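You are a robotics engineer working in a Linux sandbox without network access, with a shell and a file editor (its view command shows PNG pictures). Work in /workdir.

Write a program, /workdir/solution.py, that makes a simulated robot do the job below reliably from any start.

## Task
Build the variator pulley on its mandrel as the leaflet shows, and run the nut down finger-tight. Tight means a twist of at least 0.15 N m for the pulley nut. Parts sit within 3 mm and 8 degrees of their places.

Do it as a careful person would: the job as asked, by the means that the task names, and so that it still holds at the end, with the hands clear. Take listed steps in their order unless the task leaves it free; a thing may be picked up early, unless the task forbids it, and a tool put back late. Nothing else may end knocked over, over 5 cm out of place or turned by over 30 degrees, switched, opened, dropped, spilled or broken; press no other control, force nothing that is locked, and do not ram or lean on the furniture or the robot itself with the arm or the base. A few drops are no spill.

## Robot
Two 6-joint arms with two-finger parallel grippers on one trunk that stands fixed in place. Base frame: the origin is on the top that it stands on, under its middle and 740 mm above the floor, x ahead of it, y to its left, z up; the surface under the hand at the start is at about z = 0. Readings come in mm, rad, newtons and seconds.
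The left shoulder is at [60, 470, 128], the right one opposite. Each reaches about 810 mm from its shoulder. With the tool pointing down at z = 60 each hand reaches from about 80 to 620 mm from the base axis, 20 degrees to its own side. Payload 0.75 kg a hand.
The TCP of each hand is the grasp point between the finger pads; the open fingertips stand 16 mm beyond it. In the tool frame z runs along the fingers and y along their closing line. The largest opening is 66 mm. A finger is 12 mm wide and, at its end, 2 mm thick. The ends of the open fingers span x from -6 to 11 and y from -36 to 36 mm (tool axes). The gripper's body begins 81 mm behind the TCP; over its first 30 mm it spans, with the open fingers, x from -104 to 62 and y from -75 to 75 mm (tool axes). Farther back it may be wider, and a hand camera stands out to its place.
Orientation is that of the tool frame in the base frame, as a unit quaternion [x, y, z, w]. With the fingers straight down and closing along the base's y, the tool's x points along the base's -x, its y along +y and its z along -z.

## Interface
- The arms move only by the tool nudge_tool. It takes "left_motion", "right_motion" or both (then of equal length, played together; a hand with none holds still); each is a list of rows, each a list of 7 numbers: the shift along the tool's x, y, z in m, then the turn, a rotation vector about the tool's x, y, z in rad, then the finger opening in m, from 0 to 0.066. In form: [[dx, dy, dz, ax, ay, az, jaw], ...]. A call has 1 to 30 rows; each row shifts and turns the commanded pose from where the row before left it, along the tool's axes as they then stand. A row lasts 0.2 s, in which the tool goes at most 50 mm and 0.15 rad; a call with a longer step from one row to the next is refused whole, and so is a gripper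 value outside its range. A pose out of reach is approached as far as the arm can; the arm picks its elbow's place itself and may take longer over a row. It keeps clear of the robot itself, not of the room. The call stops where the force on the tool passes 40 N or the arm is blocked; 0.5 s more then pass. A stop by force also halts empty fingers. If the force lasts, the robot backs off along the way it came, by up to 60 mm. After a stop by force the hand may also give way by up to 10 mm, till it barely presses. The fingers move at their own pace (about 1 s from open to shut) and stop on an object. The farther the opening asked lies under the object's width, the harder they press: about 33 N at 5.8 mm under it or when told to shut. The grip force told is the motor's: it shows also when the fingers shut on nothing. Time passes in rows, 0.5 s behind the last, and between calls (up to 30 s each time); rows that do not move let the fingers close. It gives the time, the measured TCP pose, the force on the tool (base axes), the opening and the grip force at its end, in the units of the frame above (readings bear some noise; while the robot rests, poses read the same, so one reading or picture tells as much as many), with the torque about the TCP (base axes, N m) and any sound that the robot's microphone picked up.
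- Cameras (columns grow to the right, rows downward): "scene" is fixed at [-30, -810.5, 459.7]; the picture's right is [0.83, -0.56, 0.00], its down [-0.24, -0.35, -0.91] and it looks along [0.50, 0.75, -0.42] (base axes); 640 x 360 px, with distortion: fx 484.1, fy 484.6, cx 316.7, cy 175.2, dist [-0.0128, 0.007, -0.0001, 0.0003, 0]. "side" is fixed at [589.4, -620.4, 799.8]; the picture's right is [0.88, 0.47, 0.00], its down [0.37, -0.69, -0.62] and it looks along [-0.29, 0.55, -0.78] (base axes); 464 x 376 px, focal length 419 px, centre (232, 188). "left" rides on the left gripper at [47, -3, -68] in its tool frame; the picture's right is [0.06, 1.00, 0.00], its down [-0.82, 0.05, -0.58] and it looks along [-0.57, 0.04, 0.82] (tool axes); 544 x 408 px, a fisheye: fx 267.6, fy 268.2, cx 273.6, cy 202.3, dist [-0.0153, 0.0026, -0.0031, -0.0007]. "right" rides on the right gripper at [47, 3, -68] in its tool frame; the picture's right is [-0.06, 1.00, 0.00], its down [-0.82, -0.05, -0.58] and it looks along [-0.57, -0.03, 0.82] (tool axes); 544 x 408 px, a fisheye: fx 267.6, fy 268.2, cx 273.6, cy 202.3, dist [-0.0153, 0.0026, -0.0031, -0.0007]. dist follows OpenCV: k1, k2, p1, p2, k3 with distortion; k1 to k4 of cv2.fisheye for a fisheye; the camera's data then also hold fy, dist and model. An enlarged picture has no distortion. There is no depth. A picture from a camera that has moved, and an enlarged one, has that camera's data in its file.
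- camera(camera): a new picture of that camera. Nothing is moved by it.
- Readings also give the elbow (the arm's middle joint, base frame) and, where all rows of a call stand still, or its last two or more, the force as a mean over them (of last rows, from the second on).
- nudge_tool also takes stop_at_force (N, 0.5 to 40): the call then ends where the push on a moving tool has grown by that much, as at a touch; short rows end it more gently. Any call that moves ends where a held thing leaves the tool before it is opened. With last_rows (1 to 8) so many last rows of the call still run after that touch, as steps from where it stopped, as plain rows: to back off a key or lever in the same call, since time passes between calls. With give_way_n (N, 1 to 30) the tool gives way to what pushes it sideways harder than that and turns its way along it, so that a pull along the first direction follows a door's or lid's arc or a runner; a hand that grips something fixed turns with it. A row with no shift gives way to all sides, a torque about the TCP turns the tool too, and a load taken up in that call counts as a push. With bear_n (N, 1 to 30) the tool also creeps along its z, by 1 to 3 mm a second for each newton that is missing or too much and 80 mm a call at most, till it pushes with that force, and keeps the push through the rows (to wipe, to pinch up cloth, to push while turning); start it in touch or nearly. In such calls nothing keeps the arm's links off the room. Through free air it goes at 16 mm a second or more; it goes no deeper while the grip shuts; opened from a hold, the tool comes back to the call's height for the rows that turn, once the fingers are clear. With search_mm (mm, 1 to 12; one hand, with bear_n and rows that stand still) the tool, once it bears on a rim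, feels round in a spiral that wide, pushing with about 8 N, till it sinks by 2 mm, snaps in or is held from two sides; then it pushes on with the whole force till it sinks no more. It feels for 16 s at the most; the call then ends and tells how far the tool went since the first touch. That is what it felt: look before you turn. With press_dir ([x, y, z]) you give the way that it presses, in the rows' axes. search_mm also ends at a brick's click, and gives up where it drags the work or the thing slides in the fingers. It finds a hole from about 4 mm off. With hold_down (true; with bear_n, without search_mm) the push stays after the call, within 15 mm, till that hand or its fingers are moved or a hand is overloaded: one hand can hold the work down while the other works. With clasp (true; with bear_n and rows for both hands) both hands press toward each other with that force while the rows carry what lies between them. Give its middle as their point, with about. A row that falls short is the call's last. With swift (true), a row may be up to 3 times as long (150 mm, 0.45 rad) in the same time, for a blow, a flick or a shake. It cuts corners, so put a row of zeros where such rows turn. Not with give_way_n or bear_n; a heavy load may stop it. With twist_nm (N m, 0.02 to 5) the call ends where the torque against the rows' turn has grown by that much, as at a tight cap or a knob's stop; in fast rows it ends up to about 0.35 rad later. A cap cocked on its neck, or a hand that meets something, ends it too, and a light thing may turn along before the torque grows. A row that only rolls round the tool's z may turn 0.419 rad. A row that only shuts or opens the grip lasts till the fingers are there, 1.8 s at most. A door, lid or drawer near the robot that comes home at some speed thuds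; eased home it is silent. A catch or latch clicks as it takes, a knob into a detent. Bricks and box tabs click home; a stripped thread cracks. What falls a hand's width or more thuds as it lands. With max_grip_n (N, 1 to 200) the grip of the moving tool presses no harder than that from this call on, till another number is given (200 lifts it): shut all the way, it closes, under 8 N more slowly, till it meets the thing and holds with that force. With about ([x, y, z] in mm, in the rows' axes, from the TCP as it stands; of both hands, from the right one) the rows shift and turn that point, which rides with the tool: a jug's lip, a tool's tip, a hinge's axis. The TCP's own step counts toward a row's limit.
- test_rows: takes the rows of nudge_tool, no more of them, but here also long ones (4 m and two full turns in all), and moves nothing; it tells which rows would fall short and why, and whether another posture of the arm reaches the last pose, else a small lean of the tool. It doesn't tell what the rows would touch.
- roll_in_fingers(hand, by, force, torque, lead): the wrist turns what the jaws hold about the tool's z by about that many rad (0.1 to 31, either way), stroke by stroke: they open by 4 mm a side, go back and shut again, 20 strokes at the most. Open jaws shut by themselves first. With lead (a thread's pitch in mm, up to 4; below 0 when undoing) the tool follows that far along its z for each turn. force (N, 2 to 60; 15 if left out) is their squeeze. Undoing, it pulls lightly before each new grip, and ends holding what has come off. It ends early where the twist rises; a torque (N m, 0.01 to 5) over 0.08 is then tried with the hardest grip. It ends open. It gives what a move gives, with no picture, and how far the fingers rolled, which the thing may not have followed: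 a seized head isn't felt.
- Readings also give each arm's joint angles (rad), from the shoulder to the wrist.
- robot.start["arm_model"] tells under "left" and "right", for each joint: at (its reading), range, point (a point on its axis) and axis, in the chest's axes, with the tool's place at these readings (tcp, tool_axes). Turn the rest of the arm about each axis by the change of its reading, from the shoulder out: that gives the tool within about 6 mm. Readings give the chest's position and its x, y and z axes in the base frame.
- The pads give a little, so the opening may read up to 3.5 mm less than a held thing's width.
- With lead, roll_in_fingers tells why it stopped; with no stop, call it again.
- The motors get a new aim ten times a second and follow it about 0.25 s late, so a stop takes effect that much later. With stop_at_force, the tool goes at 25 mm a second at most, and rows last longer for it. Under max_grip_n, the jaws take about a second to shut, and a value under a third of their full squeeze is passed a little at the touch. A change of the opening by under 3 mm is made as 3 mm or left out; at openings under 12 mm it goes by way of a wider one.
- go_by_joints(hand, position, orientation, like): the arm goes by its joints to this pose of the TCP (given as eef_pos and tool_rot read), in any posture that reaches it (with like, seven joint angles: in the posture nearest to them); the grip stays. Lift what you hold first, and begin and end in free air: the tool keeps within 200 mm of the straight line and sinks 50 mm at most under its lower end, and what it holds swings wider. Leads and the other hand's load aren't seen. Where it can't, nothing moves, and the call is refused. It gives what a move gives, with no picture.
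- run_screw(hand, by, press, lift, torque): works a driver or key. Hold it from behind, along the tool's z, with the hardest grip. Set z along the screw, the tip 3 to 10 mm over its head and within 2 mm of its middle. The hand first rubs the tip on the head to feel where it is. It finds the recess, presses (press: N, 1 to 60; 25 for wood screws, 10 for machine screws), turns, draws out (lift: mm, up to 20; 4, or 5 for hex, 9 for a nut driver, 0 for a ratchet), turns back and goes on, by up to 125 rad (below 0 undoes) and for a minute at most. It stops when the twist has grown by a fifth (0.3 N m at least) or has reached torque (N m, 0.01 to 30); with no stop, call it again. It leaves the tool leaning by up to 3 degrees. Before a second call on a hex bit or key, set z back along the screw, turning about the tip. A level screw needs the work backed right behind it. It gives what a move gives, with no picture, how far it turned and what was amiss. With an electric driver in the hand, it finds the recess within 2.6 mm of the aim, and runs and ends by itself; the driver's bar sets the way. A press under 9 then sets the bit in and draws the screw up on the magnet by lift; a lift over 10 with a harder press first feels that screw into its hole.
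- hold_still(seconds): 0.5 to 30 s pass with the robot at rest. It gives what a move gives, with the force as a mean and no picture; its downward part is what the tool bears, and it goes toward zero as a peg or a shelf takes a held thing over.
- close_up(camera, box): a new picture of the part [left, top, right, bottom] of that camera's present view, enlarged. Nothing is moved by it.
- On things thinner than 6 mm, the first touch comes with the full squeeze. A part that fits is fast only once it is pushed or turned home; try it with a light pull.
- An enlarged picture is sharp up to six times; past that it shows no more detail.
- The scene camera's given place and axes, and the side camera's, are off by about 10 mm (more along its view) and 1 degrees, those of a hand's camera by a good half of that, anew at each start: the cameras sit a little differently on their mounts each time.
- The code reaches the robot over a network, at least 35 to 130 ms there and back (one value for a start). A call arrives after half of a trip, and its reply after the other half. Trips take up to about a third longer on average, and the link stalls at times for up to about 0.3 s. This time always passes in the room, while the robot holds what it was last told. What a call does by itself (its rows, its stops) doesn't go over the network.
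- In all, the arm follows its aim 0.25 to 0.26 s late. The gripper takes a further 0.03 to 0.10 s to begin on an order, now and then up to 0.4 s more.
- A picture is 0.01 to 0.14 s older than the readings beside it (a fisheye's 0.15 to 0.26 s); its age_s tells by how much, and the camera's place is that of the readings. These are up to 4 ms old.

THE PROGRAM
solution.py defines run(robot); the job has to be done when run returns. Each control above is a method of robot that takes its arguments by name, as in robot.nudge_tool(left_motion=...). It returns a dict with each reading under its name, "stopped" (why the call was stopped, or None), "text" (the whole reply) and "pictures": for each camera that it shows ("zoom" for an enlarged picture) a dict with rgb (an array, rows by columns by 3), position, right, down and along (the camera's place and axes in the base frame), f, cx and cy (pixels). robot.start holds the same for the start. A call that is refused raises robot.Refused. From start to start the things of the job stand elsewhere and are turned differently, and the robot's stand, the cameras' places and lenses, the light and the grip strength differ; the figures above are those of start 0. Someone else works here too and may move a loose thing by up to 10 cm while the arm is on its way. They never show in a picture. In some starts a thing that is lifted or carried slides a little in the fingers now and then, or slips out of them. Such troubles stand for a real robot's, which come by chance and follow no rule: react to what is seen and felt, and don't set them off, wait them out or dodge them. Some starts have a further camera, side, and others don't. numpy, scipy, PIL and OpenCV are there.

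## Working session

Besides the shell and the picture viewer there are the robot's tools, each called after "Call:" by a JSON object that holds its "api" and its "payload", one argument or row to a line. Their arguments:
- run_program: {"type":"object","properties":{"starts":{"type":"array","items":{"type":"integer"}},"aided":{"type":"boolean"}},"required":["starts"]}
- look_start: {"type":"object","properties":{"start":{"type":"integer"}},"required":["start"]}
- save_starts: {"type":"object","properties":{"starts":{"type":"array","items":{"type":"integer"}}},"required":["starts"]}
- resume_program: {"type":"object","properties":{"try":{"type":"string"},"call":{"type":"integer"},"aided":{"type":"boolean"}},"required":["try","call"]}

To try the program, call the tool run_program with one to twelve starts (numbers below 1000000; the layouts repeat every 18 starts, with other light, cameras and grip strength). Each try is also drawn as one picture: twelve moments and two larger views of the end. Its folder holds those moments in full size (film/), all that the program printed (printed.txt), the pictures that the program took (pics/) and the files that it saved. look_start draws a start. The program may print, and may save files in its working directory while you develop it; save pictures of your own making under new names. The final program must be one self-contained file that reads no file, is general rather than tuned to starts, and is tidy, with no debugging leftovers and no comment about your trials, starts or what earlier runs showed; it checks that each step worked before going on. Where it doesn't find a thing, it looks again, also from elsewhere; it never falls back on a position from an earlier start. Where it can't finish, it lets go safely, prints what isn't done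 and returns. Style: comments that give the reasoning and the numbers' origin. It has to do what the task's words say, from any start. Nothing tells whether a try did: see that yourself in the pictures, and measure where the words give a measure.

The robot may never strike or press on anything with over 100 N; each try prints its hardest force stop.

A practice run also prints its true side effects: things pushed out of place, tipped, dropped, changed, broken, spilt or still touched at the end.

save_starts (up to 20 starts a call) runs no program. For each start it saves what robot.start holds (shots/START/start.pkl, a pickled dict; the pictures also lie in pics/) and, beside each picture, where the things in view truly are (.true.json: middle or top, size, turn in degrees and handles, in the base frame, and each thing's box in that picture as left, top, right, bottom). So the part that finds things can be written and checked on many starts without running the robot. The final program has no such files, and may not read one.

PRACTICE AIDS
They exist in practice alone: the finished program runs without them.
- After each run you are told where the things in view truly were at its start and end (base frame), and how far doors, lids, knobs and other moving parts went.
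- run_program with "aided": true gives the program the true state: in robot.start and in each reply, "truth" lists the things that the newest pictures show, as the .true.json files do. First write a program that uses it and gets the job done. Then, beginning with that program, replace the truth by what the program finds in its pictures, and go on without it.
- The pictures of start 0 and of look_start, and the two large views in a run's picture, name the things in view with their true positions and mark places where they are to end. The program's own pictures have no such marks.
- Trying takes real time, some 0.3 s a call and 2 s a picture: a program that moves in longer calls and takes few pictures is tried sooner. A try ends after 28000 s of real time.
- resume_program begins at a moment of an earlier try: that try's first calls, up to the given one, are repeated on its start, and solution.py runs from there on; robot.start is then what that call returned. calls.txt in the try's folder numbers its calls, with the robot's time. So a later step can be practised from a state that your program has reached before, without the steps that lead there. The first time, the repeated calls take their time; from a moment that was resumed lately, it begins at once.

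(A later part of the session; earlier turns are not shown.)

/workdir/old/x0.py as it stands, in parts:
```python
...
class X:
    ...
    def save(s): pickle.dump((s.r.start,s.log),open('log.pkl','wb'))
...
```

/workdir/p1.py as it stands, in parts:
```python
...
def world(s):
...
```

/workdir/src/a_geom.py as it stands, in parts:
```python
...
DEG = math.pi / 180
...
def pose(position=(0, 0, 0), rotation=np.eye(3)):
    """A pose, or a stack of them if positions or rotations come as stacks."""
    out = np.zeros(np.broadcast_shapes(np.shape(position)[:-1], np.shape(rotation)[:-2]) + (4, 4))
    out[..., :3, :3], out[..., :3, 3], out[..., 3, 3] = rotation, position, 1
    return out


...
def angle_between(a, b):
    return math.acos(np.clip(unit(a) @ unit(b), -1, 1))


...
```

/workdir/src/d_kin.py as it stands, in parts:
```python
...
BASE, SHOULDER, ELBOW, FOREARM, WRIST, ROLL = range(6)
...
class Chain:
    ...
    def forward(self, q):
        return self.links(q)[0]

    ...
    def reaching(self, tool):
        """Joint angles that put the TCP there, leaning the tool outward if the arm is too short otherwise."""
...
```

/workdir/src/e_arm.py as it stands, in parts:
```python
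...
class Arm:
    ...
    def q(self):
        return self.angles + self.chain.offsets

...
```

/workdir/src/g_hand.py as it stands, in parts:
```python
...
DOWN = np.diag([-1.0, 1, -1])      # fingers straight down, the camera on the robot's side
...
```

```bash
cd /workdir && cat src/k_stack.py src/l_plan.py src/m_job.py; cat mock.py; cat dev.py; cat p1.py
```

```text
# --------------------------------------------------------------------------
# The pulley on its mandrel.
# --------------------------------------------------------------------------

# A place in the stack's frame, and how far above it a part that comes down first meets something.
Seat = collections.namedtuple('Seat', 'kind pose entry')
PLATE_Z = SEAT_Z + BUSH_HEIGHT
WASHER_Z = PLATE_Z + PLATE_HEIGHT
SEATS = ([Seat(BUSH, pose(Z * SEAT_Z), TIP_Z - SEAT_Z), Seat(FACE, pose(Z * SEAT_Z), BUSH_HEIGHT)]
         # A roller lies across its channel at a radius of 26.6; set down a little farther out, it rolls in.
         + [Seat(ROLLER, turned(Z * a * DEG) @ pose((27.2, 0, SEAT_Z + 24.1), spin(X, 90 * DEG)), 9) for a in range(30, 360, 60)]
         + [Seat(PLATE, pose(Z * PLATE_Z), TIP_Z - PLATE_Z)]
         + [Seat(GUIDE, turned(Z * a * DEG) @ pose((37.2, 0, SEAT_Z + 25.5)), 12.5) for a in range(0, 360, 120)]
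         + [Seat(WASHER, pose(Z * WASHER_Z), TIP_Z - WASHER_Z), Seat(NUT, pose(Z * (TIP_Z - 1)), 1)])


class Stack:
    """Its frame stands at the mandrel's foot, with x toward a rib of the sliding face."""

    def __init__(self, room):
        self.room, self.members = room, {}      # each built part's pose in the frame
        self.frame = room.mandrel.pose @ turned(Z * -90 * DEG)      # as the leaflet draws it

    def model(self, members):
        shape = Shape().add(POST, np.eye(4))
        for part, placement in members.items():
            shape.add(part.kind.shape, placement)
        return Kind('stack', 1, shape, [Z], 3)

    def add(self, part, placement):
        self.members[part], part.built, part.pose = placement, True, self.frame @ placement

    def remove(self, part):
        del self.members[part]
        part.built = False

    def locate(self, view, height, hiding=NOTHING):
        """Set the frame by a picture, so that it is right at that height for the hand that took it."""
        turns = (0, -5, 5, -10, 10, -20, 20) if self.room.built(FACE) else (0,)
        point = apply(self.frame, Z * height)
        fit = best_fits(view, self.model(self.members), [self.frame @ turned(Z * a * DEG) for a in turns],
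                        [10, 10, 5, 0.4, 0.4, 6], 12, hiding, keep=2, frame=pose(point))[0]
        say('  stack', round(fit.match, 2), round(fit.support), apply(fit.pose, Z * height) - point, difference(fit.pose, self.frame)[3:] / DEG)  # DBG
        keep('stack', view, [(self.model(self.members).shape, fit.pose)])  # DBG
        if fit.match < 0.5:
            raise Setback('the mandrel does not look as it should')
        self.frame = upright(apply(fit.pose, Z * height) - Z * height, heading(fit.pose[:, 0]))
        self.room.mandrel.pose[:3, 3] = self.frame[:3, 3]
        for part, placement in self.members.items():
            part.pose = self.frame @ placement

    def inspect(self, view, part):
        """How a part that has been let go lies in the frame, and how well it was recognised."""
        self.locate(view, part.middle[2])
        rest = self.model({other: placement for other, placement in self.members.items() if other is not part})
        frame = fit_edges([Sight(view, rest.shape, part.triangles)], self.frame, [0.7, 0.7, 0.7, 0.2, 0.2, 3],
                          pose(apply(self.frame, Z * part.middle[2]))).pose
        guesses = [raised(part.pose, h) @ turned(Z * a * DEG) for h in (0, 5) for a in (0, -6, 6)]
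        fit = best_fits(view, part.kind, guesses, [3, 3, 3, 5, 5, 5], 5, apply(frame, rest.shape.triangles), keep=2)[0]
        keep('seated', view, [(part.kind.shape, fit.pose), (rest.shape, frame)])  # DBG
        return inv(frame) @ part.kind.equivalent(fit.pose, part.pose), fit.match


# --------------------------------------------------------------------------
# Choosing hand and grip. Where no grip does for both picking up and building
# in, the part is set down on the way, to change hands or to be turned.
# --------------------------------------------------------------------------

SPARE, SNUG = 8, 4  # mm by which the fingers open wider than the part: as a rule, and where room is short
STOP_COST = 4.0     # setting a part down is worth as much as leaning the hand by 60 degrees once
SEAT_WEIGHT = 3     # building in is finer work than picking up


class Plan:
    def __init__(self, hands, room, part, seat, entry):
        self.hands, self.room, self.part, self.kind, self.seat, self.entry = hands, room, part, part.kind, seat, entry
        self.heights = room.heights(part)

    def efforts(self, hand, places, grips, widths, rise=0):
        """Cost of holding the part at each place, in each of its like poses, with each grip."""
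        tools = places[:, None, None] @ self.kind.symmetries[:, None] @ grips
        cost = np.full(tools.shape[:3], np.inf)
        sane = (tools[..., 2, 2] < -0.45) & (abs(tools[..., 2, 1]) < 0.25)    # from above, closing about level
        cost[sane] = np.maximum(hand.chain.strain(tools[sane]), hand.chain.strain(raised(tools[sane], rise + 6)))
        for width in set(widths):
            free = np.isfinite(cost) & (widths == width)
            if free.any():
                tight = self.heights.hand_overlap(tools[free], width + SNUG, TIGHT)
                roomy = self.heights.hand_overlap(tools[free], width + SPARE, ROOMY)
                cost[free] += np.where(tight <= self.kind.slack, 0.06 * np.clip(roomy, 0, 10), np.inf)
        for failed in hand.failures:
            cost += 3.0 * ((np.linalg.norm(tools[..., :3, 3] - failed[:3, 3], axis=-1) < 20)
                           & (np.sum(tools[..., :3, :3] * failed[:3, :3], axis=(-1, -2)) > 2.93))
        return cost

    def for_all_grips(self, places, rise=0):
        return np.array([self.efforts(hand, places, self.kind.grips, self.kind.widths, rise) for hand in self.hands])

    def direct(self):
        """Cost of building the part in, by hand and grip."""
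        cost = SEAT_WEIGHT * self.for_all_grips(self.seat[None], self.entry).min(axis=(1, 2))
        cost[:, self.kind.final:] = np.inf
        return cost

    def free_spots(self):
        """Places on the bare table, closest together where both hands reach."""
        clear = cv2.distanceTransform(np.uint8(self.heights.maps[0] < 1), cv2.DIST_L2, 5)
        grid = np.array(list(itertools.product(range(130, 480, 10), range(-340, 341, 10), [0])))
        room = clear[tuple((grid[:, :2] - CORNER).T)] - self.kind.radius
        reach = np.max([np.linalg.norm(grid - hand.chain.shoulder, axis=1) for hand in self.hands], axis=0)
        spots = []
        for i in np.argsort(reach - 2 * np.minimum(room, 40)):
            if room[i] > 8 and all(norm(grid[i] - spot) > 45 + 0.4 * abs(spot[1]) for spot in spots):
                spots.append(grid[i])
        return spots

    def stops(self):
        """Poses on the table, what it costs from each of them on, and what it costs on from each hand and grip."""
        kind = self.kind
        places = np.concatenate([np.zeros((0, 4, 4))] + [kind.resting(up, spot, 30 * DEG) for spot in self.free_spots()
                                                         for up in kind.rests[:kind.steady]])
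        there, onward = self.for_all_grips(places).min(axis=2), self.direct
        for _ in range(4):
            values = STOP_COST + (there + onward[:, None]).min(axis=(0, 2))
            onward = np.minimum(onward, (there + values[:, None]).min(axis=1, initial=np.inf))
        return places, values, onward

    def first_grip(self, indirect):
        """The cost of the whole way, the hand, the part's pose to go by, and the number of the grip."""
        cost = self.for_all_grips(self.part.pose[None])[:, 0] + (self.stops[2] if indirect else self.direct)[:, None]
        cost += np.array([0.3 * hand.parked for hand in self.hands])[:, None, None]
        hand, same, grip = np.unravel_index(cost.argmin(), cost.shape)
        return cost.min(), self.hands[hand], self.part.pose @ self.kind.symmetries[same], grip

    def destination(self, hand):
        """Where to take the part as it is really held, and whether that is its seat."""
        held = inv(hand.hold)[None], self.kind.widths[[hand.grip]]
        cost = SEAT_WEIGHT * self.efforts(hand, self.seat[None], *held, self.entry)[0, :, 0]
        if hand.grip >= self.kind.final:
            cost += np.inf
        if cost.min() > STOP_COST:
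            places, values, _ = self.stops
            by_stop = self.efforts(hand, places, *held)[..., 0] + values[:, None]
            if by_stop.min(initial=np.inf) < cost.min():
                stop, same = np.unravel_index(by_stop.argmin(), by_stop.shape)
                return places[stop] @ self.kind.symmetries[same], False
        if cost.min() == np.inf:
            raise Setback(f'the {self.kind.name} cannot be taken anywhere as it is held')
        return self.seat @ self.kind.symmetries[cost.argmin()], True


# --------------------------------------------------------------------------
# The job.
# --------------------------------------------------------------------------

ATTEMPTS = 12       # at one seat; setting a part down on the way counts as one
PITCH = 1.25        # of the M12 fine thread
TWIST = 0.3         # N m; twice what is asked, since the arm reads torque roughly


class Job:
    def __init__(self, robot):
        self.robot, self.hands = robot, [Hand(robot, 'left'), Hand(robot, 'right')]
        self.room = Room([hand.chain for hand in self.hands])
        for hand, other in zip(self.hands, self.hands[::-1]):
            hand.room, hand.other = self.room, other
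        self.lookout, self.stack = Lookout(self.hands, self.room), None
        self.last_seen = None       # where a part went missing
        self.to_do = list(SEATS)

    def run(self):
        self.lookout.survey()
        self.stack = Stack(self.room)
        say('survey', self.hands[0].reply['t'], [(p.kind.name, p.middle) for p in self.room.parts], self.room.mandrel.pose[:3, 3], [h.chain.offsets / DEG for h in self.hands])  # DBG
        while self.to_do:
            self.fill(self.to_do[0])
            self.to_do.pop(0)

    def fill(self, seat):
        for _ in range(ATTEMPTS):
            try:
                hand = next((hand for hand in self.hands if hand.load), None) or self.pick(seat)
                if self.deliver(hand, seat):
                    return
            except Setback as setback:
                print(f'{seat.kind.name}: {setback}')
                say('SETBACK', setback)  # DBG
                self.recover()
        raise Setback(f'the {seat.kind.name} could not be built in')

    def recover(self):
        """Take note of a part that has left the fingers, and lift the hands clear."""
        for hand in self.hands:
            if hand.load and not hand.holds(hand.load.kind.widths[hand.grip]):
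                self.lose(hand.load, hand.tool[:3, 3])
                hand.load = None
                hand.set_fingers(25)
            if not hand.parked:
                with contextlib.suppress(Setback):
                    hand.move(raised(hand.tool, np.clip(170 - hand.tool[2, 3], 10, 50)))

    def lose(self, part, place):
        self.room.parts.remove(part)
        self.last_seen = place

    def plan(self, part, seat):
        return Plan(self.hands, self.room, part, self.stack.frame @ seat.pose, seat.entry)

    def choose(self, seat):
        """The part to fetch for a seat, and how: straight if one can be, else by way of the table."""
        if seat.kind in self.lookout.missing():
            self.lookout.search(seat.kind, self.last_seen)
            self.last_seen = None
        plans = [self.plan(part, seat) for part in self.room.loose(seat.kind)]
        for indirect, limit in ((False, STOP_COST), (True, np.inf)):
            if indirect:
                for plan in plans[1:]:
                    plan.stops = plans[0].stops     # they differ only in the little room that each part takes
            cost, plan, *how = min(((how[0], plan, *how[1:]) for plan in plans for how in [plan.first_grip(indirect)]),
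                                   key=lambda way: way[0], default=(np.inf, None))
            if cost < limit:
                say('choose', seat.kind.name, round(cost, 1), how[0].side, how[2], plan.part.middle, self.hands[0].reply['t'], self.hands[1].reply['t'])  # DBG
                return plan, *how
        raise Setback('none is within reach' if plans else 'none was found')

    def pick(self, seat):
        plan, hand, placement, grip = self.choose(seat)
        part, kind, width = plan.part, plan.kind, plan.kind.widths[grip]
        tool = placement @ kind.grips[grip]
        roomy = plan.heights.hand_overlap(tool[None], width + SPARE, TIGHT)[0] <= kind.slack
        hand.opening = width + (SPARE if roomy else SNUG)
        hand.failures.append(tool)      # until it has worked
        hand.travel(raised(tool, 25 + kind.radius))
        view = hand.look(part.middle, kind.radius + 14)
        near = [thing for thing in self.room.things(part) if norm(thing.middle - part.middle) < thing.kind.radius + 70]
        fit = best_fits(view, kind, [turned(Z * a * DEG, part.middle) @ placement for a in (0, -8, 8)],
                        [12, 12, 3, 2, 2, 8], 12, triangles_of(near), keep=2)[0]
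        part.pose = kind.equivalent(fit.pose, placement)
        shift, turn = kind.mismatch(part.pose, placement)
        say('  hover', round(fit.match, 2), round(fit.support), difference(part.pose, placement) / [1, 1, 1, DEG, DEG, DEG])  # DBG
        keep('hover', view, [(kind.shape, fit.pose)])  # DBG
        if fit.match < 0.6 or shift > 8 or turn > 12:
            hand.failures.pop()
            self.lose(part, apply(placement, kind.middle))
            raise Setback('it is not as it was')
        tool = part.pose @ kind.grips[grip]
        hand.creep(raised(tool, 4), 1.0)
        if hand.sink(tool, 0) > kind.slack + 1:
            raise Setback('the fingers met something')
        opening = hand.opening
        hand.set_fingers(0)
        say('  grip', hand.read('grip_width'), hand.read('finger_force'), (hand.tool - tool)[:3, 3])  # DBG
        if not hand.holds(width):
            hand.set_fingers(opening)
            raise Setback('the fingers missed it')
        hand.load, hand.hold, hand.grip = part, inv(hand.tool) @ part.pose, grip
        hand.hold[1, 3] = inv(kind.grips[grip])[1, 3]       # the fingers centre it between them
        hand.failures.pop()
        hand.move(raised(hand.tool, 30))
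        hand.inspect_load()
        return hand

    def deliver(self, hand, seat):
        """Take the held part on; tells whether it is built in now."""
        goal, final = self.plan(hand.load, seat).destination(hand)
        say('deliver', hand.side, final, goal[:3, 3], 'lean %.0f' % (angle_between((goal @ inv(hand.hold))[:3, 2], -Z) / DEG))  # DBG
        hand.failures.append(goal @ inv(hand.hold))
        if final:
            self.build_in(hand, seat, inv(self.stack.frame) @ goal)
        else:
            self.set_down(hand, goal)
        hand.failures.pop()
        return final

    def let_go(self, hand, placement, rise):
        part, hand.load = hand.load, None
        part.pose = placement
        hand.set_fingers(part.kind.widths[hand.grip] + SNUG + 1)
        hand.move(raised(hand.tool, rise))

    def set_down(self, hand, goal):
        hand.travel(raised(goal @ inv(hand.hold), 25))
        hand.inspect_load()
        tool = goal @ inv(hand.hold)
        hand.creep(raised(tool, 3), 1.5)
        if hand.sink(tool, 4.5) > 4:
            raise Setback('something is in the way')
        self.let_go(hand, goal, 25)

    def look_past_load(self, hand, hover, height):
        """Find the stack from as near a pose as the held part allows."""
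        tip = apply(self.stack.frame, hexagon(9, TIP_Z))
        back, aside = unit(np.cross(Z, hover[:3, 1])), unit(hover[:3, 1] * (1, 1, 0))
        shifts = [back * b + aside * a for b in (0, -12, 12, -24, 24) for a in (0, -40, 40, -70, 70, -100, 100)]
        tools = pose(np.array(shifts)) @ hover
        free = hand.chain.allows(np.array([hand.chain.reaching(tool) for tool in tools]), 2)
        heights = self.room.heights(hand.load)
        free &= heights.hand_overlap(tools, hand.read('grip_width'), 2 * ROOMY) <= 0
        free &= heights.overlap(tools, apply(hand.hold, hand.load.kind.corners), 2 * ROOMY) <= 0
        cost = [norm(shift) - 150 * hand.would_see(hand.chain.forward(hand.chain.reaching(tool)), tip) + 300 * (not ok)
                for shift, tool, ok in zip(shifts, tools, free)]
        hand.travel(tools[np.argmin(cost)])
        self.stack.locate(hand.look(apply(self.stack.frame, Z * 70), 62), height,
                          apply(hand.tool @ hand.hold, hand.load.kind.shape.triangles))

    def build_in(self, hand, seat, placement):
        """Lower the held part into its seat, where it is to lie like that in the stack's frame."""
        part, stack = hand.load, self.stack
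        foot = apply(placement, part.kind.corners)[:, 2].min()
        clear = TIP_Z + 16 - foot

        def seated():
            return stack.frame @ placement @ inv(hand.hold)

        self.look_past_load(hand, raised(seated(), clear), foot + seat.entry)
        hand.move(raised(seated(), clear))
        if not hand.inspect_load():
            raise Setback('it cannot be made out in the fingers')
        tool = seated()
        hand.creep(raised(tool, seat.entry + 2), 0.5)
        left = hand.sink(tool, 3)
        for radius in (1.2, 2.0, 2.0):
            if left > 2.2:
                hand.wiggle(tool, radius)
                left = hand.sink(tool, 3)
        if left > 2.2:
            hand.move(raised(tool, clear))
            raise Setback(f'it stuck {left:.0f} mm above its seat')
        if part.kind is NUT:
            return self.run_down(hand)
        self.let_go(hand, stack.frame @ placement, max(TIP_Z + 30 - hand.tool[2, 3], 30))
        stack.add(part, placement)
        seen, match = stack.inspect(hand.look(apply(stack.frame, Z * 70), 62), part)
        say('  SEATED', part.kind.name, round(match, 2), difference(seen, placement) / [1, 1, 1, DEG, DEG, DEG])  # DBG

    def run_down(self, hand):
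        for i in range(6):
            hand.take(self.robot.roll_in_fingers(hand=hand.side, by=15, force=15, torque=TWIST, lead=PITCH))
            say('roll', hand.reply['text'], hand.tool[:3, 3], self.stack.frame[:3, 3])  # DBG
            hand.look(apply(self.stack.frame, Z * 95), 30)
            if hand.reply['stopped']:
                break
        hand.load = None
        hand.opening = 30
        hand.resynchronise()
        hand.move(raised(hand.tool, 40))


def run(robot):
    job = Job(robot)
    try:
        job.run()
    except Setback as setback:
        print('Not done:', setback)
        say('NOT DONE', setback)  # DBG
    for hand in job.hands:
        hand.park()
"""kinematic stand-in: checks code paths and planning only"""
import dev,p1,sys,time
from dev import *
class Refused(Exception): pass
class Robot:
    Refused=Refused
    def __init__(s,n):
        s.start=pickle.load(open(f'shots/{n}/start.pkl','rb')); s.r={k:v for k,v in s.start.items()}; s.ch={h:Chain(s.start,h) for h in('left','right')}
        s.cmd={}; s.calls=0; s.pics=0; s.grip={'left':66,'right':66}; s.r['stopped']=None; s.job=None
    def out(s,h,T):
        c=s.ch[h]; q=c.inverse(T); assert np.isfinite(q).all() and c.allows(q,0),(h,q,T)
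        if not hasattr(s,'q'): s.q={}
        old=s.q.get(h,q); d=q-old-BAND_MIDDLE; new=old+np.sign(d)*np.maximum(abs(d)-BAND_HALF,0) if h in s.q else q; s.q[h]=new
        T=c.forward(new); s.r=dict(s.r); s.r[h+'_eef_pos']=T[:3,3].tolist(); s.r[h+'_tool_rot']=Rotation.from_matrix(T[:3,:3]).as_quat().tolist()
        a=np.zeros(7); a[MOVING]=new*c.signs; s.r[h+'_joint angles']=a.tolist(); return s.r
    def go_by_joints(s,hand,position,orientation):
        s.cmd[hand]=pose(position,Rotation.from_quat(orientation).as_matrix()); return s.out(hand,s.cmd[hand])
    def nudge_tool(s,**k):
        s.calls+=1; h='left' if 'left_motion' in k else 'right'
        for r in k[h+'_motion']:
            r=np.array(r); assert norm(r[:3])<=.05 and norm(r[3:6])<=.15 and 0<=r[6]<=.066,r
            s.cmd[h]=s.cmd[h]@pose(r[:3]*1000,rot(r[3:6])); s.out(h,s.cmd[h]); s.r['t']+=.2
        s.r[h+'_grip_width']=r[6]*1000 if r[6]>0 else s.width; s.r['t']+=.5
        return s.r
    def roll_in_fingers(s,**k): s.r['text']='';return s.r
    def close_up(s,camera,box):
        s.pics+=1; return {'pictures':{'zoom':dict(s.start['pictures'][camera])}}
    def camera(s,camera): return {'pictures':{camera:s.start['pictures'][camera]}}
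real=dev.best_fits
def fake(view,kind,guesses,*a,**k):
    if REAL: real(view,kind,guesses,*a,**k)
    return [Fit(guesses[0],.8,100)]
dev.best_fits=fake; dev.fit_edges0=dev.fit_edges
REAL='-r' in sys.argv
if not REAL: dev.fit_edges=lambda sights,start,*a,**k:Fit(start,.8,100)
if '-v' not in sys.argv: dev.say=lambda *a: print(*a) if a[0] in('SETBACK','NOT DONE') else None
for n in [int(a) for a in sys.argv[1:] if a[0]!='-']:
    R=Robot(n); t0=time.time()
    def survey(self):
        _,room=p1.world(n); self.room.__dict__.update(room.__dict__)
        for h in self.hands: h.park()
    Lookout.survey=survey
    ch=Job.choose
    def choose(self,seat,ch=ch):
        r=ch(self,seat); R.width=seat.kind.widths[r[3]]-2; return r
    Job.choose=choose
    dev.run(R); Job.choose=ch; print(n,'calls',R.calls,'pics',R.pics,'t',round(R.r['t']),'cpu',round(time.time()-t0),flush=True)
import glob,json,pickle,os
for _f in sorted(glob.glob('/workdir/src/[a-y]_*.py')): exec(compile(open(_f).read(),_f,'exec'))
from PIL import Image
np.set_printoptions(precision=2,suppress=True,linewidth=200)
def pic(f):
    d=json.load(open(f[:-4]+'.json')); d['rgb']=np.array(Image.open(f).convert('RGB')); return d
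def draw(view,items,scale=1,color=(0,255,255),im=None):
    if im is None: im=cv2.resize(view.rgb,None,fx=scale,fy=scale,interpolation=cv2.INTER_CUBIC)
    for shape,T in items:
        hid=np.concatenate([np.zeros((0,3,3))]+[apply(t,s.triangles) for s,t in items if s is not shape])
        p,t=view.edge_samples(shape,T,hid)
        for u in (view.pixels(p)+.5)*scale-.5:
            cv2.circle(im,(int(round(u[0])),int(round(u[1]))),0 if scale<2 else 1,color,-1)
    return im
def tile(ims,cols,out):
    h=max(i.shape[0] for i in ims);w=max(i.shape[1] for i in ims);rows=-(-len(ims)//cols)
    M=np.zeros((rows*h,cols*w,3),np.uint8)
    for k,i in enumerate(ims): M[k//cols*h:k//cols*h+i.shape[0],k%cols*w:k%cols*w+i.shape[1]]=i
    Image.fromarray(M).save(out)
def shapefit(make,par,free,views,poses,reaches,group=None,verbose=True):
    """fit shape parameters + one object pose per group of views"""
    par=dict(par); poses=[p.copy() for p in poses]; group=group or list(range(len(views)))
    for reach in reaches:
        sh=make(**par); shs=[]
        for k in free:
            shs.append(make(**{**par,k:par[k]+1e-4}))
        n=len(free)+6*len(poses); H=np.eye(n)*1e-3; g=np.zeros(n); rows=[]
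        for v,gi in zip(views,group):
            T=poses[gi]; eye=apply(inv(T),v.eye)
            P,Tn=sh.samples(eye); seen=v.sees(apply(T,P),apply(T,sh.triangles))
            P,Tn=P[seen],Tn[seen]; W=apply(T,P)
            px,nr=v.edge_normals(W,Tn@T[:3,:3].T)
            off,st=v.find_edges(px,nr,reach)
            J=np.zeros((len(P),n))
            for j,s2 in enumerate(shs):
                P2=s2.samples(eye)[0]
                if len(P2)!=len(seen): P2=2*sh.samples(eye)[0]-make(**{**par,free[j]:par[free[j]]-1e-4}).samples(eye)[0]
                J[:,j]=np.sum((v.pixels(apply(T,P2[seen]))-px)*nr,1)/1e-4
            for j in range(6):
                d=np.zeros(6);d[j]=1e-4
                J[:,len(free)+6*gi+j]=np.sum((v.pixels(apply(displaced(T,d),P))-px)*nr,1)/1e-4
            rows.append((J,off,st))
        J,off,st=[np.vstack(a) for a in zip(*rows)]
        x=np.zeros(n); damp=np.r_[np.full(len(free),.05),np.tile([.01,.01,.01,100,100,100],len(poses))]
        for sp in [reach/2,reach/2,reach/3,reach/3,reach/4,reach/4]:
            sp=max(sp,.7)
            w=edge_weights(off-(J@x)[:,None],st,sp); ws=w.sum(1)
            x=np.linalg.solve(J.T@(J*ws[:,None])/sp**2+np.diag(damp),J.T@(w*off).sum(1)/sp**2)
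        for j,k in enumerate(free): par[k]+=x[j]
        poses=[displaced(T,x[len(free)+6*i:][:6]) for i,T in enumerate(poses)]
    C=np.linalg.inv(J.T@(J*ws[:,None])/sp**2+np.diag(damp))
    if verbose: print('match',ws.mean().round(2),'rms',np.sqrt((w*(off-(J@x)[:,None])**2).sum()/w.sum()).round(2),{k:(round(float(par[k]),2),round(float(C[j,j]**.5),2)) for j,k in enumerate(free)})
    return par,poses
def pnp(view,pts,px,T):
    from scipy.optimize import least_squares
    r=least_squares(lambda x:np.r_[(view.pixels(apply(displaced(T,x),pts))-px).ravel(),x[3:]*10],np.zeros(6)); return displaced(T,r.x)
COL=[(220,0,0),(0,140,0),(0,0,230),(200,140,0),(160,0,160),(0,160,160),(0,0,0)]
def plot(series,title='',size=(400,300),lines=False,xl=None,yl=None):
    W,H=size; im=np.full((H,W,3),255,np.uint8); A=np.vstack([np.c_[x,y] for x,y in series])
    lo,hi=A.min(0),A.max(0)
    if xl: lo[0],hi[0]=xl
    if yl: lo[1],hi[1]=yl
    sp=np.maximum(hi-lo,1e-9); lo=lo-.05*sp; sp=sp*1.1
    f=lambda x,y:(int((x-lo[0])/sp[0]*W),int(H-(y-lo[1])/sp[1]*H))
    for k in (0,1):
        st=10**np.floor(np.log10(sp[k]/4)); st*= 1 if sp[k]/st<12 else 2 if sp[k]/st<24 else 5
        for v in np.arange(np.ceil(lo[k]/st),(lo[k]+sp[k])/st)*st:
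            c=(150,)*3 if abs(v)<1e-9 else (225,)*3
            if k==0: u=f(v,0)[0]; cv2.line(im,(u,0),(u,H),c); cv2.putText(im,'%g'%v,(u+2,H-3),0,.35,(0,0,0))
            else: u=f(0,v)[1]; cv2.line(im,(0,u),(W,u),c); cv2.putText(im,'%g'%v,(2,u-2),0,.35,(0,0,0))
    for i,(x,y) in enumerate(series):
        P=[f(a,b) for a,b in zip(x,y)]
        for p in P: cv2.circle(im,p,2,COL[i%7],-1)
        if lines: cv2.polylines(im,[np.int32(P)],False,COL[i%7])
    cv2.putText(im,title,(40,14),0,.5,(0,0,0)); return im
def say(*a): print(*a)
def keep(*a): pass
from dev import *
import time,sys
NAME={'steel bush':BUSH,'sliding pulley face':FACE,'ramp plate':PLATE,'roller weight':ROLLER,'slide guide':GUIDE,'thick washer':WASHER,'pulley nut':NUT}
class H: pass
def truth(s):
    T={}
    for f in glob.glob(f'shots/{s}/pics/*.true.json'):
        d=json.load(open(f))
        if isinstance(d,dict): d=d.get('things',d)
        for t in d: T[(t['name'],tuple(t['centre']))]=t
    return list(T.values())
def world(s):
    st=pickle.load(open(f'shots/{s}/start.pkl','rb')); hands=[]
    for side in('left','right'):
        h=H(); h.side=side; h.chain=Chain(st,side); h.failures=[]; h.parked=False; hands.append(h)
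    room=Room([h.chain for h in hands]); T=truth(s)
    R=np.array([t['centre'] for t in T if t['name']=='roller weight']); c=np.array([np.median(R[:,0]),R[:,1].mean(),0])
    room.mandrel=Part(MANDREL,upright(c+(88,200,0)))
    def rect(x0,x1,y0,y1,z): room.ground[int(x0-CORNER[0]):int(x1-CORNER[0]),int(y0-CORNER[1]):int(y1-CORNER[1])]=z
    rect(c[0]-45,c[0]+45,c[1]-78,c[1]+78,8); rect(c[0]-30,c[0]+30,c[1]-63,c[1]+63,12); rect(c[0]+85,c[0]+130,c[1]-115,c[1]+90,11); rect(c[0]+23,c[0]+153,c[1]+125,c[1]+275,9.6); rect(620,840,-690,690,600)
    for t in T:
        p=np.array(t['centre'],float); g=p*(1,1,0)+Z*t['foot_top_z'][0]
        if t['name']=='leaflet': room.leaflet=Part(LEAFLET,upright(p*(1,1,0),(t['yaw']+90)*DEG)@pose(-X*96)); continue
        k=NAME[t['name']]
        if k is ROLLER: P=pose(p,spin(Z,AX)@spin(Y,-90*DEG))
        elif t['tilt'] in(90,180): 
            P=k.resting(-Z if t['tilt']==180 else X,g,7)[0]; P=turned(Z*t['yaw']*DEG,p)@P
        else: P=upright(g,t['yaw']*DEG)
        room.parts.append(Part(k,P))
    return hands,room
AX=0
if __name__=='__main__':
  for s in map(int,sys.argv[1:]):
    hands,room=world(s); stack=Stack(room); out=[]; t0=time.time(); tm=0
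    for seat in SEATS:
        o=seat.kind.name.split()[-1]+':'
        for n in range(5):
            t1=time.time()
            plans=[Plan(hands,room,p,stack.frame@seat.pose,seat.entry) for p in room.loose(seat.kind)]
            G=[p.first_grip(False) for p in plans]
            if min(g[0] for g in G)>STOP_COST: plans=plans[:1] if n==0 else [p for p in plans if p.part is last]; G=[p.first_grip(True) for p in plans]
            i=np.argmin([g[0] for g in G]); plan=plans[i]; cost,h,P,g=G[i]; last=plan.part
            if cost==np.inf: o+=' INF'; room.parts.remove(last); break
            k=seat.kind; h.hold=inv(k.grips[g]); h.grip=g; lean=lambda P:'%.0f'%(angle_between((P@k.grips[g])[:3,2],-Z)/DEG)
            D,fin=plan.destination(h); o+=f' {h.side[0]}{cost:.0f}[{lean(P)}>{lean(D)}]'; tm=max(tm,time.time()-t1)
            if fin: stack.add(last,seat.pose); break
            last.pose=D; o+='(%.0f,%.0f)'%tuple(D[:2,3])
        out.append(o)
    print(s,'%.0fs/%.0f'%(time.time()-t0,tm),'  '.join(out),flush=True)
```

```bash
cd /workdir && ls runs/017* | head -60; grep -v "creep\|sink\|\[k" runs/017_start0/out.txt | cut -c1-420 | tail -60; cat runs/017_start0/printed.txt | cut -c1-600
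```

```text
runs/017_start0:
calls.txt
film
film.png
k001_hover.jpg
k002_hold.jpg
k003_hold.jpg
k004_hover.jpg
k005_hold.jpg
k006_stack.jpg
k007_hold.jpg
k008_stack.jpg
k009_seated.jpg
k010_hover.jpg
k011_hold.jpg
k012_stack.jpg
k013_hold.jpg
k014_stack.jpg
k015_seated.jpg
k016_hover.jpg
k017_hold.jpg
k018_stack.jpg
k019_hold.jpg
k020_stack.jpg
k021_seated.jpg
k022_hover.jpg
k023_hold.jpg
k024_stack.jpg
k025_hold.jpg
k026_stack.jpg
k027_seated.jpg
k028_hover.jpg
k029_hold.jpg
k030_stack.jpg
k031_hold.jpg
k032_stack.jpg
k033_seated.jpg
k034_hover.jpg
k035_hold.jpg
k036_stack.jpg
k037_hold.jpg
k038_stack.jpg
k039_seated.jpg
k040_hover.jpg
k041_hold.jpg
k042_stack.jpg
k043_hold.jpg
k044_stack.jpg
k045_seated.jpg
k046_hover.jpg
k047_hold.jpg
k048_stack.jpg
k049_hold.jpg
k050_stack.jpg
k051_seated.jpg
k052_hover.jpg
k053_hover.jpg
k054_hold.jpg
k055_hold.jpg
k056_hover.jpg
  hover 0.69 91 [-0.59 -0.68 -0.46 -0.46  0.01  0.  ]
  grip 28.8 32.6 [-0.19 -0.31  0.16]
  hold 0.66 77 [ 0.16 -0.3   0.4  -0.17 -0.26 -0.01] 28.8
deliver right True [ 392.72 -111.71   88.51] lean 4
  stack 0.67 68 [ 0.38  0.16 -0.67] [0.18 0.19 0.27]
  hold 0.66 77 [ 0.09 -0.   -0.12 -0.02  0.21 -0.  ] 28.8
  stack 0.64 65 [0.22 0.01 0.21] [ 0.01  0.42 -0.01]
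  SEATED washer 0.73 [-0.24  0.22  0.32  0.59  1.68 -0.1 ]
choose nut 0.0 right 0 [ 219.74 -190.4     5.7 ] 611.8 803.1
  hover 0.66 104 [ 0.22  0.47  1.06 -0.18 -0.4   0.16]
  grip 18.0 34.0 [ 0.78 -0.67  0.31]
  hold 0.66 89 [-0.23 -0.2  -0.16 -0.03  0.43 -0.37] 18.0
deliver right True [ 393.32 -111.54  100.95] lean 1
  stack 0.63 51 [ 0.31 -0.07 -0.38] [-0.03  0.54 -0.13]
  hold 0.6 67 [-0.27 -0.11  0.91  0.11  0.48  0.21] 18.0
roll t: 910.0
left_eef_pos: [287.9, 473.2, 274.2]
left_tool_rot: [-0.011, 1.0, 0.007, -0.001]
left_contact_force: [-0.5, -0.3, 0.4]
left_mean force: [-0.13, 0.01, 0.08]
left_wrist_torque: [0.02, 0.0, 0.01]
left_grip_width: 29.2
left_finger_force: 0.1
left_joint angles: [-0.002, -0.419, 0.0, 1.829, -0.014, 1.733, 0.017]
left_elbow: [-8.1, 470.1, 425.9]
right_eef_pos: [393.8, -111.5, 109.4]
right_tool_rot: [0.896, 0.443, 0.005, 0.013]
right_contact_force: [-1.2, -2.4, 1.2]
right_mean force: [-3.1, -2.96, 0.66]
right_wrist_torque: [-0.11, -0.05, 0.01]
right_grip_width: 65.9
right_finger_force: 0.0
right_joint angles: [0.833, 0.494, 0.0, 1.26, -0.028, 1.386, 3.061]
right_elbow: [191.2, -326.0, 364.1]
chest position: [0.1, -0.0, 128.1]
chest axes: [[1.0, 0.0, 0.0], [0.0, 1.0, 0.0], [0.0, 0.0, 1.0]]
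fingers rolled: 4.014
strokes: 6 [ 396.03 -113.2   112.02] [ 393.64 -111.61   -0.34]
roll t: 939.1
left_eef_pos: [287.9, 473.2, 274.2]
left_tool_rot: [-0.011, 1.0, 0.007, -0.001]
left_contact_force: [0.2, 0.5, -1.1]
left_wrist_torque: [-0.04, 0.05, -0.03]
left_grip_width: 29.2
left_finger_force: 0.0
left_joint angles: [-0.002, -0.419, 0.0, 1.829, -0.014, 1.733, 0.017]
left_elbow: [-8.1, 470.1, 425.9]
right_eef_pos: [390.9, -110.0, 111.4]
right_tool_rot: [0.506, 0.862, -0.006, 0.015]
right_contact_force: [3.4, 4.4, 1.9]
right_wrist_torque: [-0.23, 0.07, 0.03]
right_grip_width: 23.4
right_finger_force: 13.1
right_joint angles: [0.84, 0.494, 0.0, 1.253, -0.031, 1.398, 1.906]
right_elbow: [189.8, -325.1, 364.1]
chest position: [0.1, -0.0, 128.1]
chest axes: [[1.0, 0.0, 0.0], [0.0, 1.0, 0.0], [0.0, 0.0, 1.0]]
fingers rolled: 0.052
strokes: 3
stopped: the arm has no room for the strokes [ 393.21 -111.66  114.01] [ 393.64 -111.61   -0.34]
ramp plate: it is not as it was
```

View /workdir/start0/pics/000_scene.png

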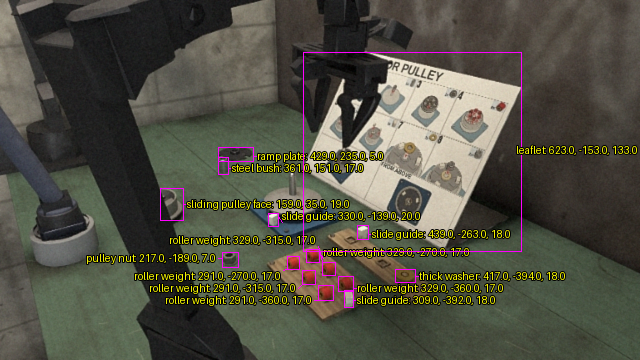

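```bash
cd /workdir && ls; ls -t *.png *.jpg 2>/dev/null | head -80; ls runs; ls runs/002*/pics | head -40
```

```text
c1.py
c5.py
dev.py
e.py
g1.py
m2.py
m3.py
m4.py
m5.py
m6.py
mk.sh
mock.py
mont.py
old
p1.py
pics
runs
s1.py
s2.py
s3.py
s4.py
shots
solution.py
src
start0
t.py
tr.py
v
x1.py
002_start0
003_start0
004_start0
005_start0
006_start0
006_start10
006_start5
007_start4
008_start21
008_start3
009_start3
010_start22
010_start4
011_start22
011_start4
011_start40
012_start22
012_start4
012_start40
013_start19
013_start25
013_start27
013_start30
013_start31
013_start35
014_start25
015_start0
015_start4
015_start8
016_start0
016_start4
017_start0
017_start4
000_left.json
000_left.png
000_right.json
000_right.png
000_scene.json
000_scene.png
000_side.json
000_side.png
001_zoom.json
001_zoom.png
002_zoom.json
002_zoom.png
003_zoom.json
003_zoom.png
004_zoom.json
004_zoom.png
005_zoom.json
005_zoom.png
006_zoom.json
006_zoom.png
007_zoom.json
007_zoom.png
008_zoom.json
008_zoom.png
009_zoom.json
009_zoom.png
010_zoom.json
010_zoom.png
011_zoom.json
011_zoom.png
012_zoom.json
012_zoom.png
```

```bash
cd /workdir && ls v | head -100; ls runs/002*/pics | wc -l; python3 -c "
from PIL import Image
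import glob
fs=sorted(glob.glob('runs/002_start0/pics/*zoom.png'))[:24]
ims=[Image.open(f).convert('RGB').resize((260,200)) for f in fs]
M=Image.new('RGB',(260*6,200*4))
for i,im in enumerate(ims): M.paste(im,(i%6*260,i//6*200))
M.save('v/t.png')"
```

```text
a.png
b.png
c.png
d.png
id19.png
id31.png
p1.txt
p2.txt
32
```

View /workdir/v/t.png

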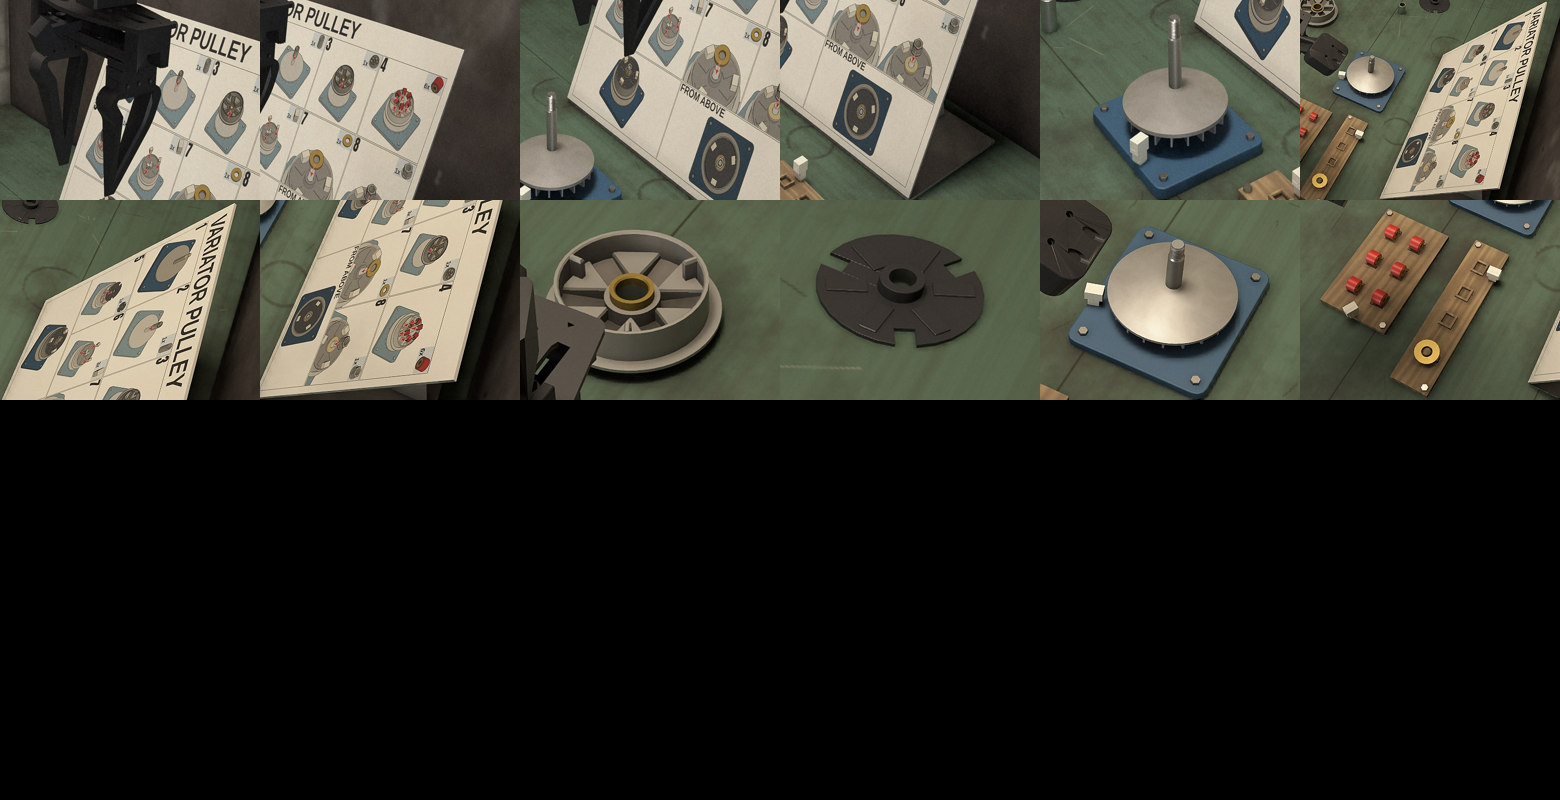

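```bash
cd /workdir && cat > /tmp/r.py <<'E'
import sys; sys.path.insert(0,'/workdir')
from p1 import *
for s in range(18):
    hands,room=world(s); m=room.mandrel.pose[:3,3]
    o=[]
    for h in hands:
        T=pose(m+Z*113,DOWN); q=h.chain.reaching(T); F=h.chain.forward(q)
        o.append('%s lean %.1f bend %.2f'%(h.side,angle_between(F[:3,2],-Z)/DEG,q[ELBOW]-h.chain.straight))
    print(s,m[:2],o)
E
OMP_NUM_THREADS=1 python3 /tmp/r.py; grep -n "" runs/017_start0/calls.txt | tail -22 | cut -c1-200; ls shots
```

```text
0 [ 398. -115.] ['left lean 30.3 bend 0.36', 'right lean 0.0 bend 1.05']
1 [398. -65.] ['left lean 18.4 bend 0.36', 'right lean 0.0 bend 0.79']
2 [398.  35.] ['left lean 0.0 bend 0.58', 'right lean 11.5 bend 0.36']
3 [398.5 -15. ] ['left lean 7.0 bend 0.36', 'right lean 0.1 bend 0.36']
4 [248. -65.] ['left lean 0.1 bend 0.36', 'right lean 0.0 bend 1.29']
5 [348.  35.] ['left lean 0.0 bend 0.84', 'right lean 4.2 bend 0.36']
6 [299.  85.] ['left lean 0.0 bend 1.26', 'right lean 10.5 bend 0.36']
7 [248.  85.] ['left lean 0.0 bend 1.38', 'right lean 5.5 bend 0.36']
8 [ 298. -115.] ['left lean 17.9 bend 0.36', 'right lean 0.0 bend 1.39']
9 [400.5  35. ] ['left lean 0.0 bend 0.56', 'right lean 11.9 bend 0.36']
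10 [249.  85.] ['left lean 0.0 bend 1.38', 'right lean 5.6 bend 0.36']
11 [394. -65.] ['left lean 17.8 bend 0.36', 'right lean 0.0 bend 0.81']
12 [299.  35.] ['left lean 0.0 bend 1.02', 'right lean 0.0 bend 0.48']
13 [298. -65.] ['left lean 5.4 bend 0.36', 'right lean 0.0 bend 1.17']
14 [393.5 -65. ] ['left lean 17.7 bend 0.36', 'right lean 0.0 bend 0.82']
15 [344.  85.] ['left lean 0.0 bend 1.12', 'right lean 15.8 bend 0.36']
16 [348.5  35. ] ['left lean 0.0 bend 0.84', 'right lean 4.2 bend 0.36']
17 [298. -65.] ['left lean 5.3 bend 0.36', 'right lean 0.0 bend 1.17']
554:554 826.6 s nudge_tool
555:555 826.7 s close_up
556:556 828.0 s nudge_tool
557:557 829.1 s nudge_tool
558:558 830.1 s nudge_tool
559:559 831.1 s nudge_tool
560:560 832.1 s nudge_tool
561:561 833.1 s nudge_tool
562:562 834.1 s nudge_tool
563:563 835.1 s nudge_tool
564:564 836.1 s nudge_tool
565:565 837.1 s nudge_tool
566:566 838.0 s nudge_tool
567:567 838.8 s nudge_tool
568:568 910.0 s roll_in_fingers
569:569 910.1 s close_up
570:570 939.1 s roll_in_fingers
571:571 939.2 s close_up
572:572 940.0 s go_by_joints
573:573 941.7 s nudge_tool
574:574 942.9 s nudge_tool
575:575 947.6 s nudge_tool
0
1
10
11
12
13
14
15
16
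17
2
3
4
5
6
7
8
9
```

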